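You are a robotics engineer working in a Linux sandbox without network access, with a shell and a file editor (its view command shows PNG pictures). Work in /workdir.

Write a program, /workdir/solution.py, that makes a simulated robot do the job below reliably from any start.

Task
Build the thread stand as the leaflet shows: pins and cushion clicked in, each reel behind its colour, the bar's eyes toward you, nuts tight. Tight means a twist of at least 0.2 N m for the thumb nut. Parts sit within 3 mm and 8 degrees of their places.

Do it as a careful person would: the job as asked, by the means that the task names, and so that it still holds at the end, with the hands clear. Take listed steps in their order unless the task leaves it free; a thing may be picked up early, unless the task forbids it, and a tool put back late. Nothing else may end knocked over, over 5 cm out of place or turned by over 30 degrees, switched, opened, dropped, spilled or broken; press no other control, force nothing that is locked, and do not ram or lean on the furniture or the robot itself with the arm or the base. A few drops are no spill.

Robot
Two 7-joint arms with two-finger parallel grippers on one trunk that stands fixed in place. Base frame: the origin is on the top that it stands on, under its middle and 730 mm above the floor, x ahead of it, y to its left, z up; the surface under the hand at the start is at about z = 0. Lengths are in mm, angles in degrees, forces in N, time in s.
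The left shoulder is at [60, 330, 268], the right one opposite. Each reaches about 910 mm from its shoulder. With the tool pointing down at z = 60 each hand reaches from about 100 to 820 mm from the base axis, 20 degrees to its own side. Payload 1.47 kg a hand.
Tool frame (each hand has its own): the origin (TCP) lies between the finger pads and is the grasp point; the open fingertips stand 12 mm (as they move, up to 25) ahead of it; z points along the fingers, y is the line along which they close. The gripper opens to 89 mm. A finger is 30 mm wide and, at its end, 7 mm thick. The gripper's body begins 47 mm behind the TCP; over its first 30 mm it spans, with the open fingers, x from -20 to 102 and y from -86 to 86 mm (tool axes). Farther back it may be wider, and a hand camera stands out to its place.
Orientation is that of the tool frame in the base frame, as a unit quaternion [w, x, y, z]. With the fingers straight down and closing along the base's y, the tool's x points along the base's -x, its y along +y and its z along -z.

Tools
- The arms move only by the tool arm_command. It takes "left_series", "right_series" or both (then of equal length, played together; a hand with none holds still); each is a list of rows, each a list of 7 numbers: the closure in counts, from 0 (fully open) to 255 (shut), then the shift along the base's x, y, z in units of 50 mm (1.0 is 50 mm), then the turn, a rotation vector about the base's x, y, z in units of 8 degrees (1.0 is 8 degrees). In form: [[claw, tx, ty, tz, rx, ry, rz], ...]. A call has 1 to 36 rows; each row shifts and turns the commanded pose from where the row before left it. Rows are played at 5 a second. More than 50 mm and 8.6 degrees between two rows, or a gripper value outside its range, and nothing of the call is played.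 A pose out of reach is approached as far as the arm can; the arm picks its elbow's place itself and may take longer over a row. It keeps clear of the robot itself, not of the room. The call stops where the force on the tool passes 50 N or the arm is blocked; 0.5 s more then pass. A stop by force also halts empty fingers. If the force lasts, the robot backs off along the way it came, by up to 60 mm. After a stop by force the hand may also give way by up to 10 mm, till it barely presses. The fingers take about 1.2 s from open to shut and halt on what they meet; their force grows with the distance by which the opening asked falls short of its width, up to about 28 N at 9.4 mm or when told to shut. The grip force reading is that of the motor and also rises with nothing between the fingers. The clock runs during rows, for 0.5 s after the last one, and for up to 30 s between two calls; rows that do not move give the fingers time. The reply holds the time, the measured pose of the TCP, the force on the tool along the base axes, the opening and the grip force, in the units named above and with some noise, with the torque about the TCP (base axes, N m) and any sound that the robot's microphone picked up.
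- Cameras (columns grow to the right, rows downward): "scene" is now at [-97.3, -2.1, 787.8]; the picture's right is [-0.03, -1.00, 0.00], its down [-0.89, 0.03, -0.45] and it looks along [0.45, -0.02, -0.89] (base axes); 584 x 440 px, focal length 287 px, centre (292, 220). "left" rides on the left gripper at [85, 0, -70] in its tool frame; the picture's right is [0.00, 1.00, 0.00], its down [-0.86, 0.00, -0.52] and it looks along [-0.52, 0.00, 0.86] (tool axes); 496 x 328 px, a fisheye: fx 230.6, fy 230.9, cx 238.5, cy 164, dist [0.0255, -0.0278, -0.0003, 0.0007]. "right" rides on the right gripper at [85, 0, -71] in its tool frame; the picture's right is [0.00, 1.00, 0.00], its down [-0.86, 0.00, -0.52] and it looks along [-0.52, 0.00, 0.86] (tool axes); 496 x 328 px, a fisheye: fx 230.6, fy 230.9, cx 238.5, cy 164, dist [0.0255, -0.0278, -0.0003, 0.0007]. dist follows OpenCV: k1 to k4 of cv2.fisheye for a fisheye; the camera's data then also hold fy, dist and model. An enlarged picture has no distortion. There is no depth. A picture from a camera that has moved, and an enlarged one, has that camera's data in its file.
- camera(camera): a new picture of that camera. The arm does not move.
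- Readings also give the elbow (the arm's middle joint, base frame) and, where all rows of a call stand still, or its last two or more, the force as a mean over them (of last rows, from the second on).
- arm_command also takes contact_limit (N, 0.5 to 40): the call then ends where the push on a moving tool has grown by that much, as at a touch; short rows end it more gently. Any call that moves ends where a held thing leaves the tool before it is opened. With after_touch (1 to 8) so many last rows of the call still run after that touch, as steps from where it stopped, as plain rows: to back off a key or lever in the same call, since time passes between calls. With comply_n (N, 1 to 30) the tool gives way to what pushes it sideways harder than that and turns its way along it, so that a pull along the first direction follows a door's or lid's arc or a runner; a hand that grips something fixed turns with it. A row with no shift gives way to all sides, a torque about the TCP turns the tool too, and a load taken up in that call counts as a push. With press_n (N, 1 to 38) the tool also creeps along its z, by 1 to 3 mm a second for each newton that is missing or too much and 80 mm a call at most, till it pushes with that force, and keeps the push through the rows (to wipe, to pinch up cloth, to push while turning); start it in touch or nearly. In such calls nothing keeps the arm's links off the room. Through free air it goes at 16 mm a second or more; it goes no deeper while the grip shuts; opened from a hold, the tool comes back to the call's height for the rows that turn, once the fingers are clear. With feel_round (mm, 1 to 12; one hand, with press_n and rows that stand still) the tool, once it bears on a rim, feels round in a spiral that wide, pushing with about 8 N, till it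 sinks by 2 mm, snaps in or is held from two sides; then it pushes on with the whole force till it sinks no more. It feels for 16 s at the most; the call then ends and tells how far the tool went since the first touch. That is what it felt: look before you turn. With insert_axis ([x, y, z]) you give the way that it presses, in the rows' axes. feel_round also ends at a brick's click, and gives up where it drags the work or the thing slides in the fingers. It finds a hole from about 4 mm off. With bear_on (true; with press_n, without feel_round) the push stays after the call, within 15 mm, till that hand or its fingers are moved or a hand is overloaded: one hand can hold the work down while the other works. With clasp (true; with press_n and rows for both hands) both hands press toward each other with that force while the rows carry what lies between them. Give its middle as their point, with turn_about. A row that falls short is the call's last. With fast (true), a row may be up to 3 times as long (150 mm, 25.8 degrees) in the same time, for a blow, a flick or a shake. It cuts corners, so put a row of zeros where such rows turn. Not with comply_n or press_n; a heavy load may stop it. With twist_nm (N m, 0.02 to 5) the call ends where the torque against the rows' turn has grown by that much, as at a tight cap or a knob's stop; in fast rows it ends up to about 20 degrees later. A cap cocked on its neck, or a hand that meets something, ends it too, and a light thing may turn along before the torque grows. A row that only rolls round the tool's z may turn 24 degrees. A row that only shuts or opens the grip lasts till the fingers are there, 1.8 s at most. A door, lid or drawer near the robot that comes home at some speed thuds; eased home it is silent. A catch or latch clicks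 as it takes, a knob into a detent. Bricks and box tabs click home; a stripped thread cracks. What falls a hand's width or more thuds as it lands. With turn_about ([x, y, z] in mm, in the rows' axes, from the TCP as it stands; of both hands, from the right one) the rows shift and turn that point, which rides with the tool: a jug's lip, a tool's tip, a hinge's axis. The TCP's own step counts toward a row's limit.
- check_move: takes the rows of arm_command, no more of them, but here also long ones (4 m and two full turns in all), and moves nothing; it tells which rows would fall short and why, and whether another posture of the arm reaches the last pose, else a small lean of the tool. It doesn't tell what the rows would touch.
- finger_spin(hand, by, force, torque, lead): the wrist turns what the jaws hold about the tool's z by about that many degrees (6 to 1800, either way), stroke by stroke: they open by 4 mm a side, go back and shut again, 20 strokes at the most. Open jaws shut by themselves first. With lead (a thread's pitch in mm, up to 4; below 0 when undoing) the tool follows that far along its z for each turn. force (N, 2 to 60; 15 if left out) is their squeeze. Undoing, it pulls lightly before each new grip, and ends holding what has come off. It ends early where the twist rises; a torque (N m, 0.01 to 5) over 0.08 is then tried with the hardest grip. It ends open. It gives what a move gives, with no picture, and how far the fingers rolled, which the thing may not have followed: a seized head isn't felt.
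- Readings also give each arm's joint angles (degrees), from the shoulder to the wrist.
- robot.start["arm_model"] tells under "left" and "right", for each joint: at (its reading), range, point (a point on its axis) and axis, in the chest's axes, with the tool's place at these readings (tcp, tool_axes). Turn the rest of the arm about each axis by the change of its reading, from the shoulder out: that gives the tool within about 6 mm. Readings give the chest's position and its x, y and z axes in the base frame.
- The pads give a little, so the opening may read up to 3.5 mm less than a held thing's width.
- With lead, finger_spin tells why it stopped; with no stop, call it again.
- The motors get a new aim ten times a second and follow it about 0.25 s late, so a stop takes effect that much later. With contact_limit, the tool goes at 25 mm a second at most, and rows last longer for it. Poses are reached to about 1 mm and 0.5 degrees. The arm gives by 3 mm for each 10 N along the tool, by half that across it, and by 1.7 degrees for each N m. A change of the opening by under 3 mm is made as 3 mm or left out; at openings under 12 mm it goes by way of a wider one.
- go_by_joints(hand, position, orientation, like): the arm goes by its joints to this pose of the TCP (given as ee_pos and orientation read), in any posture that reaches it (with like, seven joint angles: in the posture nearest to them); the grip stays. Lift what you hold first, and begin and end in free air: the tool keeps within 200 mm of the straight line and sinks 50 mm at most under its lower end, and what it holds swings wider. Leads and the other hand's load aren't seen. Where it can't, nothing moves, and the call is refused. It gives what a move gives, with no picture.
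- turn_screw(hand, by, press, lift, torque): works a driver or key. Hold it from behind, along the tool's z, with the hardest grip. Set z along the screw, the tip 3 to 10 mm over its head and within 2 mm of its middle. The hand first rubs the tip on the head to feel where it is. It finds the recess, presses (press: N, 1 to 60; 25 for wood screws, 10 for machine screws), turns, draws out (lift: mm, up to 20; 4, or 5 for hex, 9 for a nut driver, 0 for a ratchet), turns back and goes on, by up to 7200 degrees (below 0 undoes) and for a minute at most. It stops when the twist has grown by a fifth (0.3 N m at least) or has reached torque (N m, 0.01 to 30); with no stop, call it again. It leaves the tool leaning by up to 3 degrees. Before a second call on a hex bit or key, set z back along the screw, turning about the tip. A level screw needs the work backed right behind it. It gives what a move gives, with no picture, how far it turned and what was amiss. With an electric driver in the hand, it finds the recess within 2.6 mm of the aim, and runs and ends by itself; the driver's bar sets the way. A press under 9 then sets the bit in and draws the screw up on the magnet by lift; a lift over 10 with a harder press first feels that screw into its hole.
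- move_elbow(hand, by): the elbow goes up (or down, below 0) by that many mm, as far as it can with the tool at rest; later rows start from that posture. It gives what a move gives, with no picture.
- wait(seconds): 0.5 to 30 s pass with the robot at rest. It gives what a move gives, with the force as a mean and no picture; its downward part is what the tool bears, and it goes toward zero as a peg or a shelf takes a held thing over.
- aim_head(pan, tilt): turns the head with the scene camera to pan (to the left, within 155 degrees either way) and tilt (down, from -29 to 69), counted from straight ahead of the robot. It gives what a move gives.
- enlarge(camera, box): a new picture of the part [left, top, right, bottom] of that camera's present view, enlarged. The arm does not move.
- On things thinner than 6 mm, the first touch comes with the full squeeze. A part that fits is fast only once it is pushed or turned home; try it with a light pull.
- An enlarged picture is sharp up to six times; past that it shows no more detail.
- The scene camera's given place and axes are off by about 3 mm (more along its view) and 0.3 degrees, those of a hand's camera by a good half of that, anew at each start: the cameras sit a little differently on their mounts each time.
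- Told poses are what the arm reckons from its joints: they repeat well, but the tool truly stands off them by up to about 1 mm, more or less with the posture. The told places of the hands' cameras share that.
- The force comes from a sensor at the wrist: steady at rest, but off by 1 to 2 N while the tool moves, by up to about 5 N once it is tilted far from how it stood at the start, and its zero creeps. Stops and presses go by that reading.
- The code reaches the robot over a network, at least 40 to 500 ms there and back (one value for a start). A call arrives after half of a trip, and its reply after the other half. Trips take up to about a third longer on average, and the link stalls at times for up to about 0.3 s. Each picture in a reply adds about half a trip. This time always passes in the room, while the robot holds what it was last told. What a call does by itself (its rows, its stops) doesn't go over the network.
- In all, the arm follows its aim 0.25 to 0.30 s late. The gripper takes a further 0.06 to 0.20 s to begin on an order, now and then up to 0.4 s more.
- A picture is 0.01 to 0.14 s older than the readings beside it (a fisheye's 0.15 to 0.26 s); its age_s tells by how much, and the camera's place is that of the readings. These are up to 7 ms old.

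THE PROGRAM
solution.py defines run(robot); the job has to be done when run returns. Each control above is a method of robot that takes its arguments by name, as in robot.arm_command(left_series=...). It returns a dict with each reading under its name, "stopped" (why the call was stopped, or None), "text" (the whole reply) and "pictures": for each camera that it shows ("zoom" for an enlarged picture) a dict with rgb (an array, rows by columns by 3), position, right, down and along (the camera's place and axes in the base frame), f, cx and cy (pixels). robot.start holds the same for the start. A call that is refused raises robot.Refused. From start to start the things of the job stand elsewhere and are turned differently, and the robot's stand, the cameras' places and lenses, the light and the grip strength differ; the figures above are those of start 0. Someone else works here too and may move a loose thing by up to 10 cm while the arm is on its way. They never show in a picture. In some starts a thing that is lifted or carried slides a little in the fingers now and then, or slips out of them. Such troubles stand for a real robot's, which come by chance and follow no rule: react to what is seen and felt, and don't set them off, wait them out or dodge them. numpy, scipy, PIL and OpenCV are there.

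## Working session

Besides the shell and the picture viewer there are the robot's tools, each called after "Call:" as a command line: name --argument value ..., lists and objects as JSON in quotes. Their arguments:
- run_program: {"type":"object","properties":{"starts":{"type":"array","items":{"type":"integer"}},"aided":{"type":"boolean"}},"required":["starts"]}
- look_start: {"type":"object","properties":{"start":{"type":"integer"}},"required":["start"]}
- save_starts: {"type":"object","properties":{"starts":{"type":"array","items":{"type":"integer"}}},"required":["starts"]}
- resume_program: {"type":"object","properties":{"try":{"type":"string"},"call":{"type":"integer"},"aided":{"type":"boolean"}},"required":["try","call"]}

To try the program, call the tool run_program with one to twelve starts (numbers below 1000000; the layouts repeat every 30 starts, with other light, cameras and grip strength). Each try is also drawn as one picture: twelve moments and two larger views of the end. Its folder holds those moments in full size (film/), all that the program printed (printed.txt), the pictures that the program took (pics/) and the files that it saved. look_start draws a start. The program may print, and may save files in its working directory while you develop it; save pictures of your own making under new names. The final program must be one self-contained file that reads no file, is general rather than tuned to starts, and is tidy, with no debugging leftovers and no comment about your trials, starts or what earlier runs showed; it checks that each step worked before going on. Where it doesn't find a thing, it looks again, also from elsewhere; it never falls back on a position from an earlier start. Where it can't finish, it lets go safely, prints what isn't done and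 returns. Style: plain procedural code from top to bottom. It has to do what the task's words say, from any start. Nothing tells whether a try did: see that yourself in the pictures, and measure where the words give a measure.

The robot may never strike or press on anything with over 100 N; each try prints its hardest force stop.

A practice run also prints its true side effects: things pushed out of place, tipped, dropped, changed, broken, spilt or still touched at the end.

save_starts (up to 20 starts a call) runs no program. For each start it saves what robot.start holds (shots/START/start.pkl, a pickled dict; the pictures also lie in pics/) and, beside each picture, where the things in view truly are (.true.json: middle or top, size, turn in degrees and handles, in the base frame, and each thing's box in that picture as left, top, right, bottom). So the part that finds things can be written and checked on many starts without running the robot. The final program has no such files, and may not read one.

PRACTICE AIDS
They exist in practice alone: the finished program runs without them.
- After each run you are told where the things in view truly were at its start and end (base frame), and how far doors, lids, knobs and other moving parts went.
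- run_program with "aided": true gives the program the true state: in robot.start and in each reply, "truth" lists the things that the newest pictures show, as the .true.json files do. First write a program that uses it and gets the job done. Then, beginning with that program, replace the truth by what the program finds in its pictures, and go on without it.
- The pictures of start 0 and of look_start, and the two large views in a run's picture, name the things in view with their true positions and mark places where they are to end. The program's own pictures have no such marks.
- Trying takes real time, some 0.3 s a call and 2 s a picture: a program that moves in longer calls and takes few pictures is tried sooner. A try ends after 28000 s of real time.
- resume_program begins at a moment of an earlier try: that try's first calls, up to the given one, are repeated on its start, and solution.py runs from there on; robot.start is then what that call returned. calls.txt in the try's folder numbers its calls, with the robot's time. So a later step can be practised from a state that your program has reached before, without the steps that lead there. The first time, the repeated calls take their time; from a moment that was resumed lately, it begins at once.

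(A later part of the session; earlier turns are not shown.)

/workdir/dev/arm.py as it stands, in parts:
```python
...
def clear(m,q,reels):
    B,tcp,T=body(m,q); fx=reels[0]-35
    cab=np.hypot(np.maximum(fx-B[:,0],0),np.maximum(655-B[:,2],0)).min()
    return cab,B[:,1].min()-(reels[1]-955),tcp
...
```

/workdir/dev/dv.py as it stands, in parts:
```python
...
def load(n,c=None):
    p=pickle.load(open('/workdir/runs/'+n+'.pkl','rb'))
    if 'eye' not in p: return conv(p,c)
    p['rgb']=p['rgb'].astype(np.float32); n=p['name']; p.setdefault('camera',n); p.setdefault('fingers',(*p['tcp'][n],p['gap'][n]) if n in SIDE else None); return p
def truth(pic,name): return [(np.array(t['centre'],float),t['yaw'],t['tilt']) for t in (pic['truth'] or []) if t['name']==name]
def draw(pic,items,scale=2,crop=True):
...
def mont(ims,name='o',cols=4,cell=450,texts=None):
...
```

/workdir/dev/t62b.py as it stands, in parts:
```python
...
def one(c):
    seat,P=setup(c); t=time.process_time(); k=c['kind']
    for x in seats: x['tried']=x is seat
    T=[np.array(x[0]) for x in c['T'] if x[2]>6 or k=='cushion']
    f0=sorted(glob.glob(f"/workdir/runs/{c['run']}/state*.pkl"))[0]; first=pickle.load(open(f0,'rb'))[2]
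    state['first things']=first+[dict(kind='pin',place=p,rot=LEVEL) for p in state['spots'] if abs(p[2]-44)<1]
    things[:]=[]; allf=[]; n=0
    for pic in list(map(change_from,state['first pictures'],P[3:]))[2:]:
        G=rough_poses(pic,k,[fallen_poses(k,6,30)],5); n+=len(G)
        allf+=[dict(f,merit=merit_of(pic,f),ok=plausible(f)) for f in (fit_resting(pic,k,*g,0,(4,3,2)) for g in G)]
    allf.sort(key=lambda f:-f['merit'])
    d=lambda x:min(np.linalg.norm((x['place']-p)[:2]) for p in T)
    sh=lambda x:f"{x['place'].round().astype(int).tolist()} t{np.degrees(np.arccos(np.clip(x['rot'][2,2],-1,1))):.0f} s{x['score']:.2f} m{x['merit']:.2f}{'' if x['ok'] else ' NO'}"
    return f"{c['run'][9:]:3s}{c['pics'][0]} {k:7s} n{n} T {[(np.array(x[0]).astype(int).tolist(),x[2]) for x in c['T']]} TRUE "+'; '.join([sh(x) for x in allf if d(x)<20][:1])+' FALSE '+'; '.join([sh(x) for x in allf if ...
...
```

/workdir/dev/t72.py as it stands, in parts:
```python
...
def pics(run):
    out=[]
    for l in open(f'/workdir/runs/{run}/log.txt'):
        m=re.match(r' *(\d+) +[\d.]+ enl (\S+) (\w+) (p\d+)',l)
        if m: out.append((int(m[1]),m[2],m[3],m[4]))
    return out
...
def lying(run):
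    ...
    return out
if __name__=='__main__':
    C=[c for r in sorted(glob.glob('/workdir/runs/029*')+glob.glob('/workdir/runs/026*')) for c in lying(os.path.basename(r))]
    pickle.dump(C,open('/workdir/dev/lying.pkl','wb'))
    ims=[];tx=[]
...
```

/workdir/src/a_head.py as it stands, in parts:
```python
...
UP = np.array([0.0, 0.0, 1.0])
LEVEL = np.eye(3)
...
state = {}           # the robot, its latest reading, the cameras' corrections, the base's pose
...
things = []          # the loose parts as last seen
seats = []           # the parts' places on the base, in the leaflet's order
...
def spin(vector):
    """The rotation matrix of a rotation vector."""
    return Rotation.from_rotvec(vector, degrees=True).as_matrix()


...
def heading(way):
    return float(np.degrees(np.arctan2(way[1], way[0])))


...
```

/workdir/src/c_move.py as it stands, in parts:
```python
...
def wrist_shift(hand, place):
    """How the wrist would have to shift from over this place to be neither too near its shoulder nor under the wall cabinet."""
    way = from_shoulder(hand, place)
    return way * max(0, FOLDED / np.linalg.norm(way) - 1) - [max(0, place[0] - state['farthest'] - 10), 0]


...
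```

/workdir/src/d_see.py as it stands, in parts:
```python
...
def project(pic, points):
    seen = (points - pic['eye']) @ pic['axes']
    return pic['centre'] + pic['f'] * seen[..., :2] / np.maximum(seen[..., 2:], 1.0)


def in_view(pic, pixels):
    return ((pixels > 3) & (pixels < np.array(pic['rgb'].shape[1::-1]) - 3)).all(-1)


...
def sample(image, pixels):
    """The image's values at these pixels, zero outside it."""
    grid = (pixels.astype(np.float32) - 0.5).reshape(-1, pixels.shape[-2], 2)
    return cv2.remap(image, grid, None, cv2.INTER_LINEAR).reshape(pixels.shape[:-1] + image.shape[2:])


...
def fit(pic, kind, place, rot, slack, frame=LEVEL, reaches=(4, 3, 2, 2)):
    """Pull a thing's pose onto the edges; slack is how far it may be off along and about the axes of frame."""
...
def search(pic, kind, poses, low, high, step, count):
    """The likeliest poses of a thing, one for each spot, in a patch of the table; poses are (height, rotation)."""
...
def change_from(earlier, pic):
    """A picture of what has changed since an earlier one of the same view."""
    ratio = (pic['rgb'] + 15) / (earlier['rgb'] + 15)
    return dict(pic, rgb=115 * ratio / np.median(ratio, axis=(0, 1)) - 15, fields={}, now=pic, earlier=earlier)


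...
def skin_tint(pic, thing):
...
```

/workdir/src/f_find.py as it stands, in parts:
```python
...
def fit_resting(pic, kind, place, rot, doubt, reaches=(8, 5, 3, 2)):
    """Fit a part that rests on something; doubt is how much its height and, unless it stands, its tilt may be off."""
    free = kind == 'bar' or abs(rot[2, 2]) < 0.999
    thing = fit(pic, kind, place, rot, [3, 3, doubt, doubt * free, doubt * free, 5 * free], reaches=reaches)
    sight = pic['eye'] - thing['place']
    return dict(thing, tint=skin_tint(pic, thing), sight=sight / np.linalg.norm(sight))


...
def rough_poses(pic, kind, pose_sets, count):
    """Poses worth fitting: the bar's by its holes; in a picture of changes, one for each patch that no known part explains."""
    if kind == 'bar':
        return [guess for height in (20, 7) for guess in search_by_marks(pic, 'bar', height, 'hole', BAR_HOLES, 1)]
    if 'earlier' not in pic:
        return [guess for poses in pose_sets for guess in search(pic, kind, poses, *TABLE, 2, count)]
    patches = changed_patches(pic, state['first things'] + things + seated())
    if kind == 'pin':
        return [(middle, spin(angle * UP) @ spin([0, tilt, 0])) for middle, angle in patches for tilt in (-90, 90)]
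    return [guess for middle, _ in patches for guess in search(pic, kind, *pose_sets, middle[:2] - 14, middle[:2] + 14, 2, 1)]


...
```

View /workdir/pics/o.png

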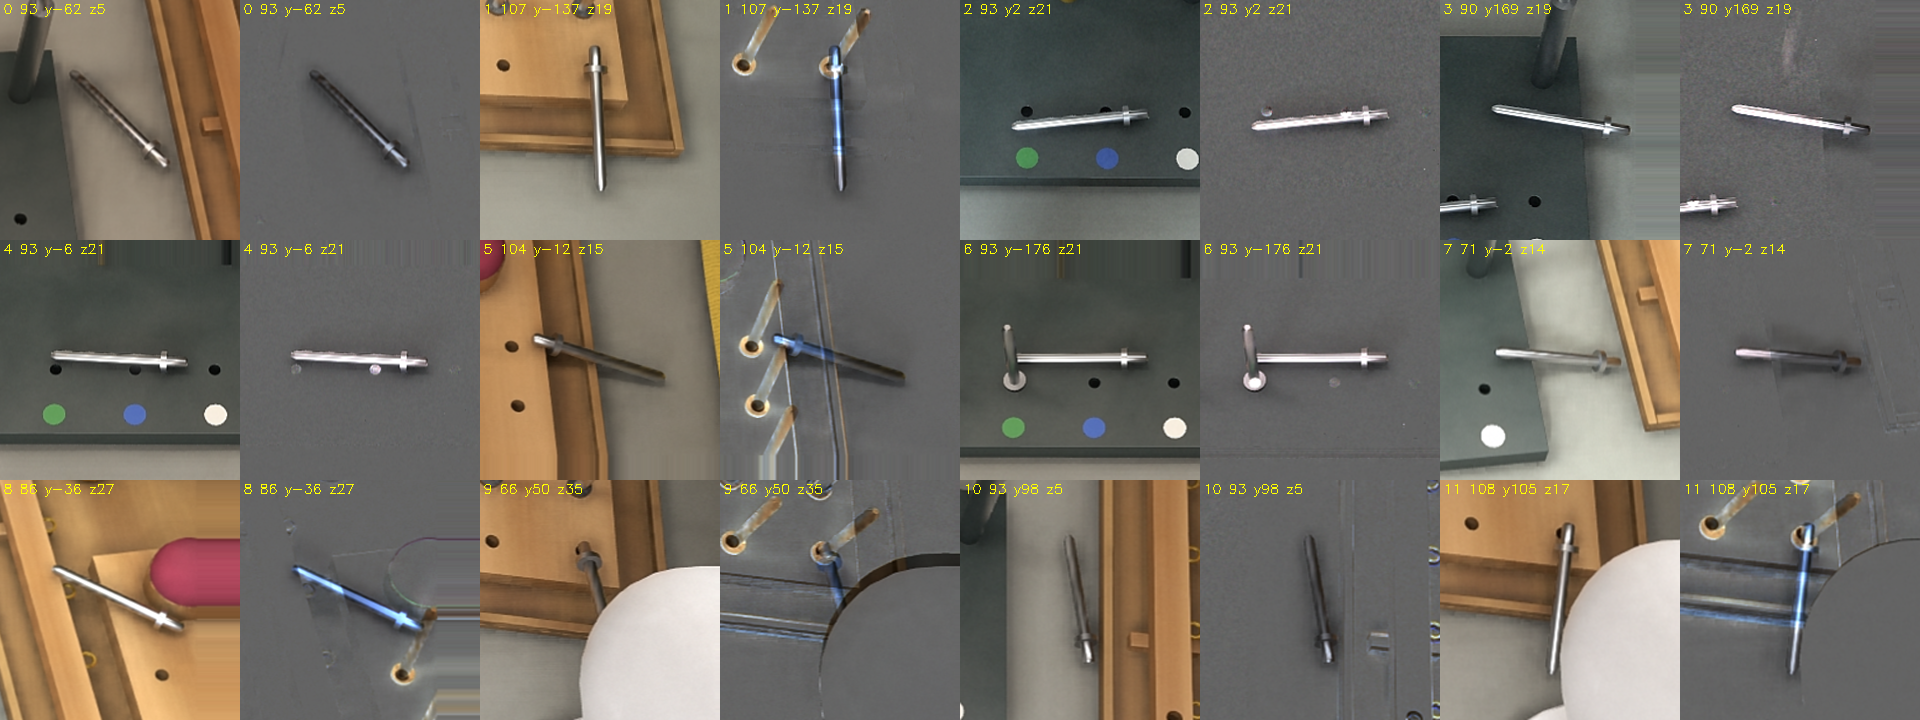

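```bash
cd /workdir; cat > dev/t73.py <<'P'
exec(open('/workdir/dev/t72.py').read().split("if __name__")[0])
from multiprocessing import Pool
C=pickle.load(open('/workdir/dev/lying.pkl','rb'))
def setup(c):
    F=sorted(glob.glob(f"/workdir/runs/{c['run']}/state*.pkl")); f=[x for x in F if int(x[-8:-4])<=c['call']][-1]
    st,_,th,se,_,_=pickle.load(open(f,'rb')); state.clear(); state.update(st); seats[:]=se; things[:]=[]
    for s in seats: s.setdefault('tried',False)
    if 'first things' not in state: state['first things']=pickle.load(open(F[0],'rb'))[2]+[dict(kind='pin',place=q,rot=LEVEL) for q in state['spots'] if abs(q[2]-44)<1]
    state['missed']=[]; state['touched']={'pin'}; state['farthest']=np.max(state['spots'],0)[0]
    now=[load(c['run']+'/'+n) for n in c['all']]; state['base']=now[0]['base']
    return [load(c['run']+'/'+n) for n in c['firsts']],now
def true_pose(c): return c['c'],spin((c['yaw']+90)*UP)@spin([0,c['tilt'],0])
def sh(x): return f"{x['place'].round().astype(int).tolist()} h{heading(x['rot'][:,2]):.0f} t{np.degrees(np.arccos(np.clip(x['rot'][2,2],-1,1))):.0f} s{x['score']:.2f}"
if __name__=='__main__':
    ims=[]
    for i,c in enumerate(C):
        a,b=load(c['run']+'/'+c['first']),load(c['run']+'/'+c['now']); d=change_from(a,b); p,R=true_pose(c)
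        r=[fit(x,'pin',p,R,[2,2,0,0,0,3],reaches=(6,4,3,2)) for x in (b,d)]
        print(i,p,c['yaw']+90,c['tilt'],[sh(x) for x in r], skin_tint(b,r[0]))
        ims.append(draw(b,[dict(kind='pin',place=p,rot=R)])); ims.append(draw(b,[r[1]]))
    mont(ims,cols=8,cell=240)
P
python dev/t73.py
```

```text
0 [ 296. -207.    5.] 28.0 93 ['[293, -207, 5] h28 t93 s0.20', '[293, -207, 5] h28 t93 s0.20'] [0.09 0.16]
1 [ 272. -260.   19.] -47.0 107 ['[272, -262, 19] h-45 t107 s0.06', '[271, -259, 19] h-46 t107 s-0.01'] [0.25 0.46]
2 [202. -54.  21.] 92.0 93 ['[202, -54, 21] h93 t93 s0.43', '[202, -54, 21] h94 t93 s0.43'] [-0.06 -0.04]
3 [ 253. -128.   19.] 259.0 90 ['[253, -129, 19] h-102 t90 s0.25', '[253, -129, 19] h-101 t90 s0.25'] [-0.12 -0.05]
4 [300.  32.  21.] 84.0 93 ['[301, 33, 21] h86 t93 s0.37', '[301, 33, 21] h86 t93 s0.36'] [0.04 0.08]
5 [ 368. -256.   15.] 78.0 104 ['[369, -256, 15] h74 t104 s0.08', '[367, -254, 15] h80 t104 s0.00'] [0.06 0.14]
6 [308.  32.  21.] -86.0 93 ['[308, 33, 21] h-86 t93 s0.17', '[308, 33, 21] h-86 t93 s0.16'] [-0.02  0.06]
7 [ 253. -196.   14.] 88.0 71 ['[254, -196, 14] h86 t71 s0.54', '[255, -196, 14] h86 t71 s0.53'] [0.03 0.11]
8 [ 365. -301.   27.] 54.0 86 ['[364, -299, 27] h55 t86 s0.18', '[364, -300, 27] h55 t86 s0.10'] [0.12 0.12]
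9 [ 172. -310.   35.] 140.0 66 ['[172, -312, 35] h141 t66 s0.14', '[172, -312, 35] h141 t66 s0.12'] [0.27 0.44]
10 [ 260. -174.    5.] 188.0 93 ['[259, -173, 5] h-172 t93 s0.20', '[258, -174, 5] h-170 t93 s0.22'] [0.04 0.09]
11 [ 170. -307.   17.] 195.0 108 ['[171, -307, 17] h-168 t108 s0.00', '[170, -307, 17] h-169 t108 s0.07'] [0.26 0.46]
```

View /workdir/pics/o.png

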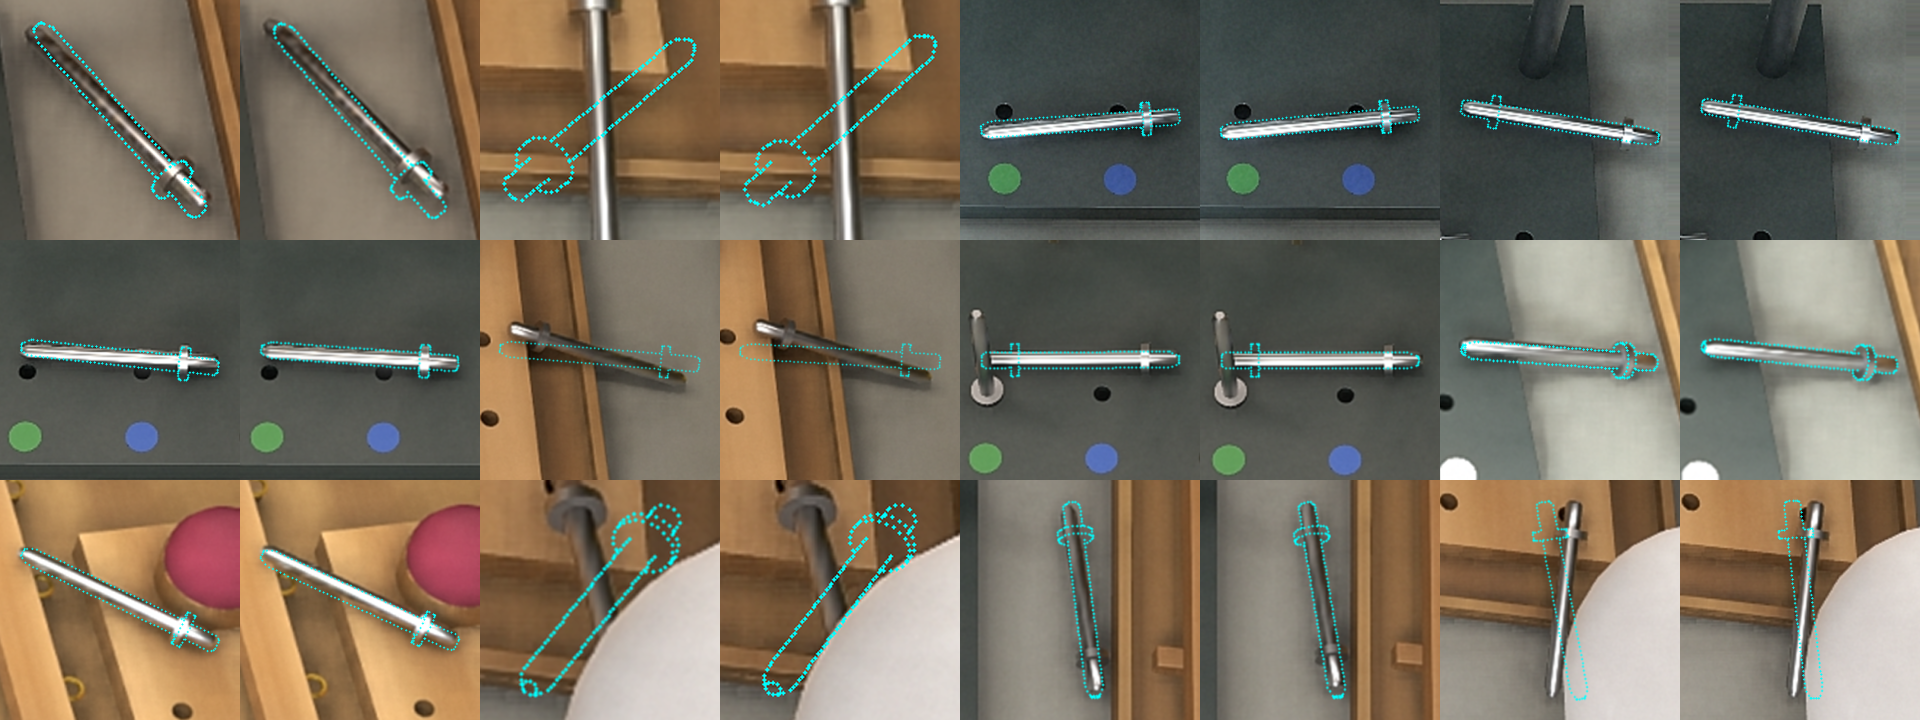

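```bash
cd /workdir; cat > dev/t74.py <<'P'
exec(open('/workdir/dev/t73.py').read().split("if __name__")[0].replace('t72.py\').read().split("if __name__")[0]','t72.py\').read().split("if __name__")[0]'))
P
sed -i 's/^exec.*t72.*/exec(open("\/workdir\/dev\/t72.py").read().split("\\nif __name__")[0])/' dev/t73.py
cat > dev/t74.py <<'P'
exec(open('/workdir/dev/t73.py').read().split("\nif __name__")[0])
def mask(change,known,lo=0.15,hi=0.3):
    d=np.abs(cv2.GaussianBlur(np.log((change['rgb']+15)/115),(0,0),0.7)).max(2)
    m=np.clip((d-lo)/(hi-lo),0,1).astype(np.float32)
    m=cv2.morphologyEx(cv2.morphologyEx(m,cv2.MORPH_CLOSE,np.ones((3,3))),cv2.MORPH_OPEN,cv2.getStructuringElement(cv2.MORPH_ELLIPSE,(5,5)))
    return dict(change,rgb=np.repeat(100+100*m[...,None],3,2),fields={})
if __name__=='__main__':
    ims=[];tx=[]
    for i,c in enumerate(C):
        setup(c); a,b=load(c['run']+'/'+c['first']),load(c['run']+'/'+c['now']); d=change_from(a,b); m=mask(d,[]); p=c['c']
        t=time.process_time()
        poses=[(14,spin(y*UP)@spin([0,tl,0])) for y in range(0,360,4) for tl in (72,90,108)]
        G=search(m,'pin',poses,p[:2]-20,p[:2]+20,1.5,3)
        F=sorted([fit_resting(m,'pin',*g,3,(6,4,3,2)) for g in G],key=lambda f:-f['score'])
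        print(i,p,c['tilt'],[sh(x) for x in F],round(time.process_time()-t,1))
        ims.append(draw(m,F[:1])); ims.append(draw(b,F[:1])); tx+=[str(i)]*2
    mont(ims,cols=8,cell=240,texts=tx)
P
python dev/t74.py
```

```text
0 [ 296. -207.    5.] 93 ['[287, -209, 14] h24 t108 s0.31', '[296, -204, 14] h29 t106 s0.27', '[302, -200, 14] h-151 t73 s0.25'] 2.0
1 [ 272. -260.   19.] 107 ['[266, -261, 15] h-10 t105 s0.32', '[279, -262, 14] h178 t90 s0.28', '[287, -258, 14] h162 t71 s0.16'] 2.0
2 [202. -54.  21.] 93 ['[204, -54, 15] h88 t105 s0.31', '[204, -66, 14] h98 t72 s0.21', '[210, -51, 13] h-67 t109 s0.21'] 2.0
3 [ 253. -128.   19.] 90 ['[255, -129, 15] h78 t91 s0.54', '[253, -140, 14] h68 t109 s0.31', '[259, -112, 14] h-91 t108 s0.29'] 2.0
4 [300.  32.  21.] 93 ['[303, 32, 15] h88 t90 s0.39', '[310, 47, 14] h-91 t91 s0.19', '[303, 18, 14] h89 t90 s0.19'] 2.0
5 [ 368. -256.   15.] 104 ['[370, -256, 14] h-98 t105 s0.54', '[375, -240, 14] h-109 t89 s0.28', '[360, -257, 14] h101 t73 s0.27'] 2.0
6 [308.  32.  21.] 93 ['[310, 46, 14] h-84 t108 s0.31', '[318, 47, 14] h-88 t90 s0.28', '[302, 36, 14] h-90 t91 s0.25'] 2.0
7 [ 253. -196.   14.] 71 ['[254, -197, 14] h-91 t109 s0.37', '[246, -204, 14] h94 t72 s0.29', '[258, -181, 14] h-93 t109 s0.24'] 2.1
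8 [ 365. -301.   27.] 86 ['[377, -302, 14] h41 t107 s0.31', '[382, -307, 14] h-102 t106 s0.31', '[370, -308, 14] h37 t106 s0.25'] 2.1
9 [ 172. -310.   35.] 66 ['[187, -328, 15] h-55 t105 s0.34', '[177, -320, 14] h-45 t108 s0.26', '[185, -311, 14] h167 t68 s0.22'] 2.1
10 [ 260. -174.    5.] 93 ['[249, -173, 14] h8 t109 s0.39', '[242, -170, 14] h14 t72 s0.28', '[249, -181, 14] h-9 t109 s0.27'] 2.1
11 [ 170. -307.   17.] 108 ['[159, -287, 14] h97 t73 s0.34', '[166, -287, 13] h-72 t108 s0.31', '[152, -305, 15] h164 t72 s0.24'] 2.1
```

View /workdir/pics/o.png

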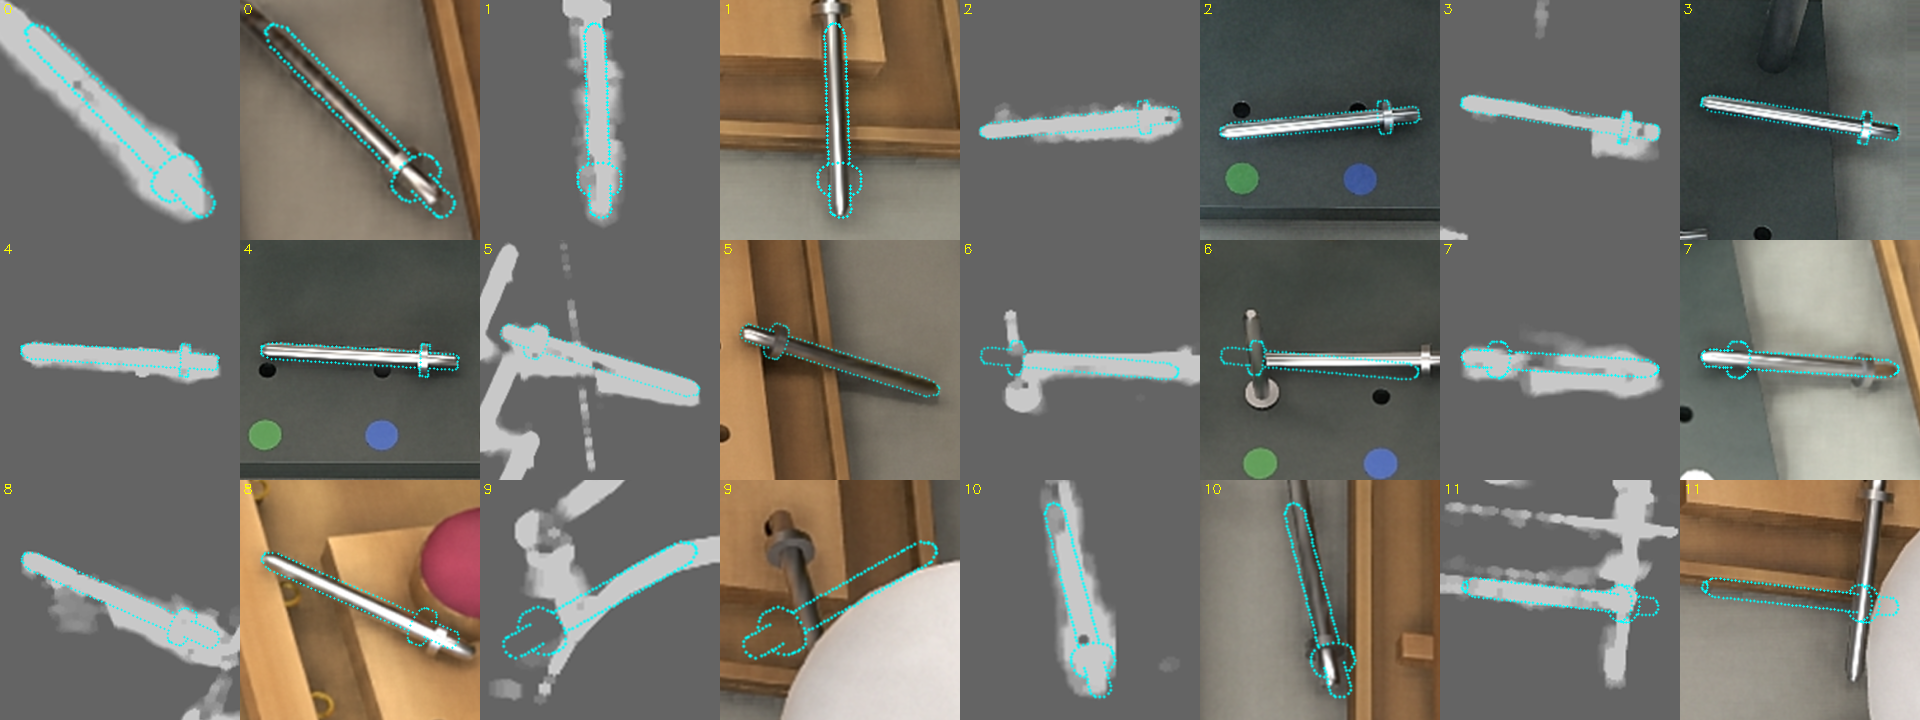

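```bash
cd /workdir; cat > dev/t75.py <<'P'
exec(open('/workdir/dev/t73.py').read().split("\nif __name__")[0])
def hand_pics(c):
    out=[];tc=[]
    for call,who,cam,n in pics(c['run']):
        if call>c['call'] and 'look_closely' in who:
            pic=load(c['run']+'/'+n); T=[t for t in truth(pic,'reel pin') if np.linalg.norm(t[0]-c['c'])<4]
            u=project(pic,c['c']); m=min(u.min(),(np.array(pic['rgb'].shape[1::-1])-u).min())
            if T and m>90 and all(np.linalg.norm(pic['eye']-e)>25 for e in tc): out.append(n); tc.append(pic['eye'])
    return out
if __name__=='__main__':
    ims=[];tx=[]
    for i,c in enumerate(C):
        c['hand']=hand_pics(c); print(i,c['hand'])
        for n in c['hand'][:3]:
            ims.append(load(c['run']+'/'+n)['rgb'][:,:,::-1].astype(np.uint8)); tx.append(f'{i} {n}')
    pickle.dump(C,open('/workdir/dev/lying.pkl','wb'))
    mont(ims,cols=6,cell=320,texts=tx)
P
python dev/t75.py
```

```text
0 ['p101', 'p296', 'p313']
1 ['p058', 'p082', 'p098', 'p115', 'p147']
2 ['p084']
3 ['p088', 'p151', 'p366']
4 []
5 ['p195']
6 ['p232']
7 ['p087', 'p088', 'p104', 'p140', 'p157', 'p194', 'p227']
8 ['p616']
9 ['p061']
10 ['p693']
11 ['p102', 'p118']
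```

View /workdir/pics/o.png

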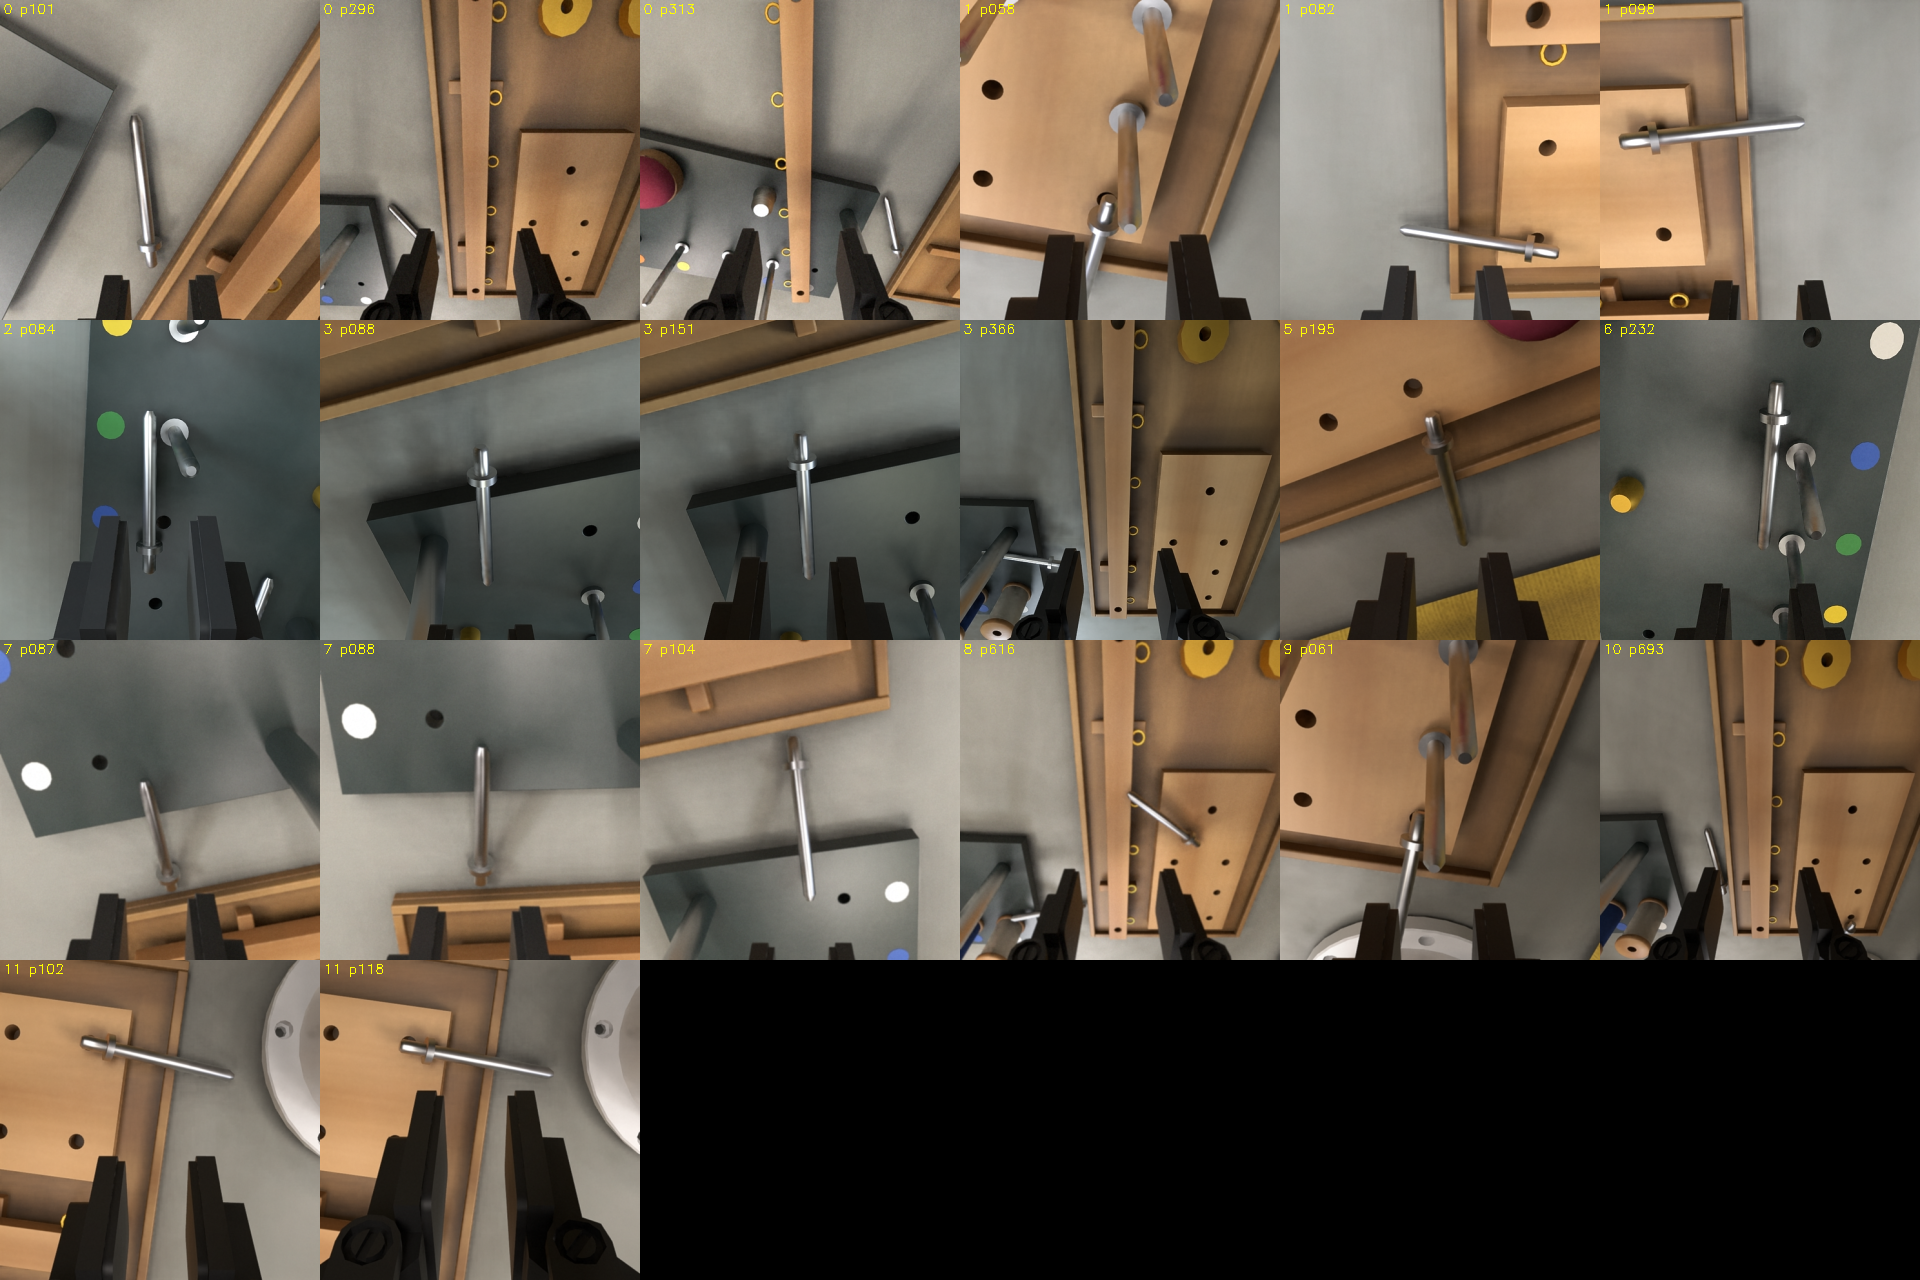

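```bash
cd /workdir; cat > dev/rod.py <<'P'
def streak(pic, middles, axes, along, inside, outside):
    """For many poses of a rod and some places along it: how much the colours inside it differ from those on both sides."""
    across = np.cross(axes, middles - pic['eye'])
    across /= np.linalg.norm(across, axis=1, keepdims=True)
    centres = project(pic, middles[:, None] + np.array(along, float)[:, None] * axes[:, None])
    sideways = project(pic, middles + across) - project(pic, middles)
    pixels = centres[:, :, None] + np.array([-outside, outside, *inside])[:, None] * sideways[:, None, None]
    colours = np.log(sample(pic['rgb'], pixels.reshape(len(middles), -1, 2)) + 15).reshape(*pixels.shape[:3], 3)
    left, right, within = colours[:, :, :1], colours[:, :, 1:2], colours[:, :, 2:]
    unlike = np.min([np.abs(within - ground).max(3) for ground in (left, right, (left + right) / 2)], axis=0).mean(2)
    return np.minimum(unlike / SAT, 1) * in_view(pic, pixels).all(2)
SAT=0.25
def pin_likeness(pic, middles, axes):
    shaft = streak(pic, middles, axes, [-35, -31, *range(-17, 36, 6), 35, -40, -44, 40, 44], (-1.7, 0, 1.7), 4.5)
    collar = streak(pic, middles, axes, [-24.5, 24.5], (-4.6, 4.6), 7.5)
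    return shaft[:, :-4].mean(1) - 0.4 * shaft[:, -4:].mean(1) + 0.12 * (collar[:, 0] - collar[:, 1])

def fit_rod(pics, place, spread, n=20000):
    random = np.random.default_rng(0)
    poses = np.array([[*place, 0, 0]])
    for scale in ([*spread, 360, 14], *np.outer([1, 0.7, 0.5, 0.3, 0.2, 0.1], [3, 3, spread[2] / 3, 4, 6])):
        poses = np.repeat(poses, (n if len(poses) == 1 else 4000) // len(poses), 0)
        poses = poses + scale * random.normal(size=poses.shape) + np.outer(random.random(len(poses)) < 0.1, [0, 0, 0, 180, 0])
        yaw, slope = np.radians(poses[:, 3:].T)
        axes = np.stack([np.cos(yaw) * np.cos(slope), np.sin(yaw) * np.cos(slope), np.sin(slope)], 1)
        sunk = np.maximum(3 + 37 * np.abs(axes[:, 2]) - poses[:, 2], 0)
        scores = np.mean([pin_likeness(pic, poses[:, :3], axes) for pic in pics], axis=0) - 0.02 * sunk
        poses = poses[np.argsort(-scores)[:60]]
    return {'kind': 'pin', 'place': poses[0, :3], 'rot': spin(poses[0, 3] * UP) @ spin([0, 90 - poses[0, 4], 0]), 'score': scores.max()}
P
cat > dev/t76.py <<'P'
exec(open('/workdir/dev/t73.py').read().split("\nif __name__")[0])
exec(open('/workdir/dev/rod.py').read())
def job(i):
    c=C[i]; setup(c); a,b=load(c['run']+'/'+c['first']),load(c['run']+'/'+c['now']); d=change_from(a,b); p=c['c']
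    t=time.process_time(); f=fit_rod([d,b],np.array([p[0]+8,p[1]-8,14]),[13,13,0])
    s=f"{i} T {p} t{c['tilt']} scene {sh(f)} {time.process_time()-t:.1f}s"; ims=[draw(b,[f])]
    for n in c['hand'][:3]:
        h=load(c['run']+'/'+n); g=fit_rod([d,h],f['place'],[6,6,9]); s+=f"\n      {n} {sh(g)} err {g['place']-p}"
        ims.append(draw(h,[g]))
    return s,ims,[str(i)]*len(ims)
if __name__=='__main__':
    cv2.setNumThreads(1)
    with Pool(2) as p: R=p.map(job,range(len(C)),1)
    for r in R: print(r[0])
    mont(sum([r[1] for r in R],[]),cols=9,cell=210,texts=sum([r[2] for r in R],[]))
P
time python dev/t76.py
```

```text
0 T [ 296. -207.    5.] t93 scene [292, -204, 14] h28 t99 s1.01 2.0s
      p101 [294, -207, 7] h33 t88 s0.99 err [-1.71  0.14  1.6 ]
      p296 [295, -207, 8] h34 t92 s0.88 err [-1.05  0.09  2.62]
      p313 [296, -206, 3] h35 t89 s0.97 err [ 0.44  0.6  -1.83]
1 T [ 272. -260.   19.] t107 scene [276, -263, 14] h-180 t101 s1.08 1.7s
      p058 [272, -258, 20] h180 t100 s0.99 err [-0.47  2.01  1.24]
      p082 [274, -261, 19] h-180 t102 s1.07 err [ 2.36 -1.14  0.06]
      p098 [273, -260, 22] h-179 t105 s1.08 err [ 1.27 -0.23  3.01]
2 T [202. -54.  21.] t93 scene [204, -56, 14] h95 t92 s1.08 1.2s
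      p084 [200, -54, 23] h96 t86 s1.08 err [-2.11  0.25  2.24]
3 T [ 253. -128.   19.] t90 scene [256, -129, 14] h81 t89 s1.09 2.1s
      p088 [252, -129, 22] h77 t91 s1.08 err [-0.68 -0.74  2.78]
      p151 [252, -129, 22] h76 t93 s1.08 err [-0.63 -0.72  2.94]
      p366 [254, -128, 19] h79 t92 s0.98 err [ 1.07 -0.2   0.14]
4 T [300.  32.  21.] t93 scene [306, 33, 14] h88 t91 s1.09 1.3s
5 T [ 368. -256.   15.] t104 scene [372, -256, 14] h-96 t104 s1.08 1.3s
      p195 [370, -256, 17] h-99 t102 s1.07 err [ 1.92 -0.31  2.14]
6 T [308.  32.  21.] t93 scene [312, 31, 14] h93 t92 s1.08 1.3s
      p232 [309, 31, 21] h91 t95 s1.07 err [ 0.7  -1.04 -0.24]
7 T [ 253. -196.   14.] t71 scene [256, -198, 14] h-94 t108 s0.93 1.9s
      p087 [254, -195, 17] h83 t74 s0.93 err [0.52 0.97 3.02]
      p088 [255, -195, 17] h86 t72 s0.98 err [2.42 0.69 3.09]
      p104 [255, -198, 16] h87 t69 s0.99 err [ 2.46 -1.5   2.06]
8 T [ 365. -301.   27.] t86 scene [375, -307, 14] h57 t89 s1.07 1.3s
      p616 [366, -302, 30] h53 t88 s1.06 err [ 0.5  -0.91  3.2 ]
9 T [ 172. -310.   35.] t66 scene [181, -327, 14] h-46 t78 s0.87 1.3s
      p061 [184, -311, 27] h167 t53 s0.95 err [12.44 -0.72 -7.98]
10 T [ 260. -174.    5.] t93 scene [257, -172, 14] h7 t98 s0.97 1.3s
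      p693 [260, -175, 5] h4 t93 s0.99 err [-0.35 -1.04 -0.09]
11 T [ 170. -307.   17.] t108 scene [173, -307, 14] h175 t104 s1.07 1.3s
      p102 [171, -307, 19] h179 t109 s1.08 err [ 0.58 -0.44  2.35]
      p118 [172, -306, 18] h175 t108 s1.08 err [1.88 0.75 1.2 ]
real	0m26.786s
user	0m48.587s
sys	0m1.502s
```

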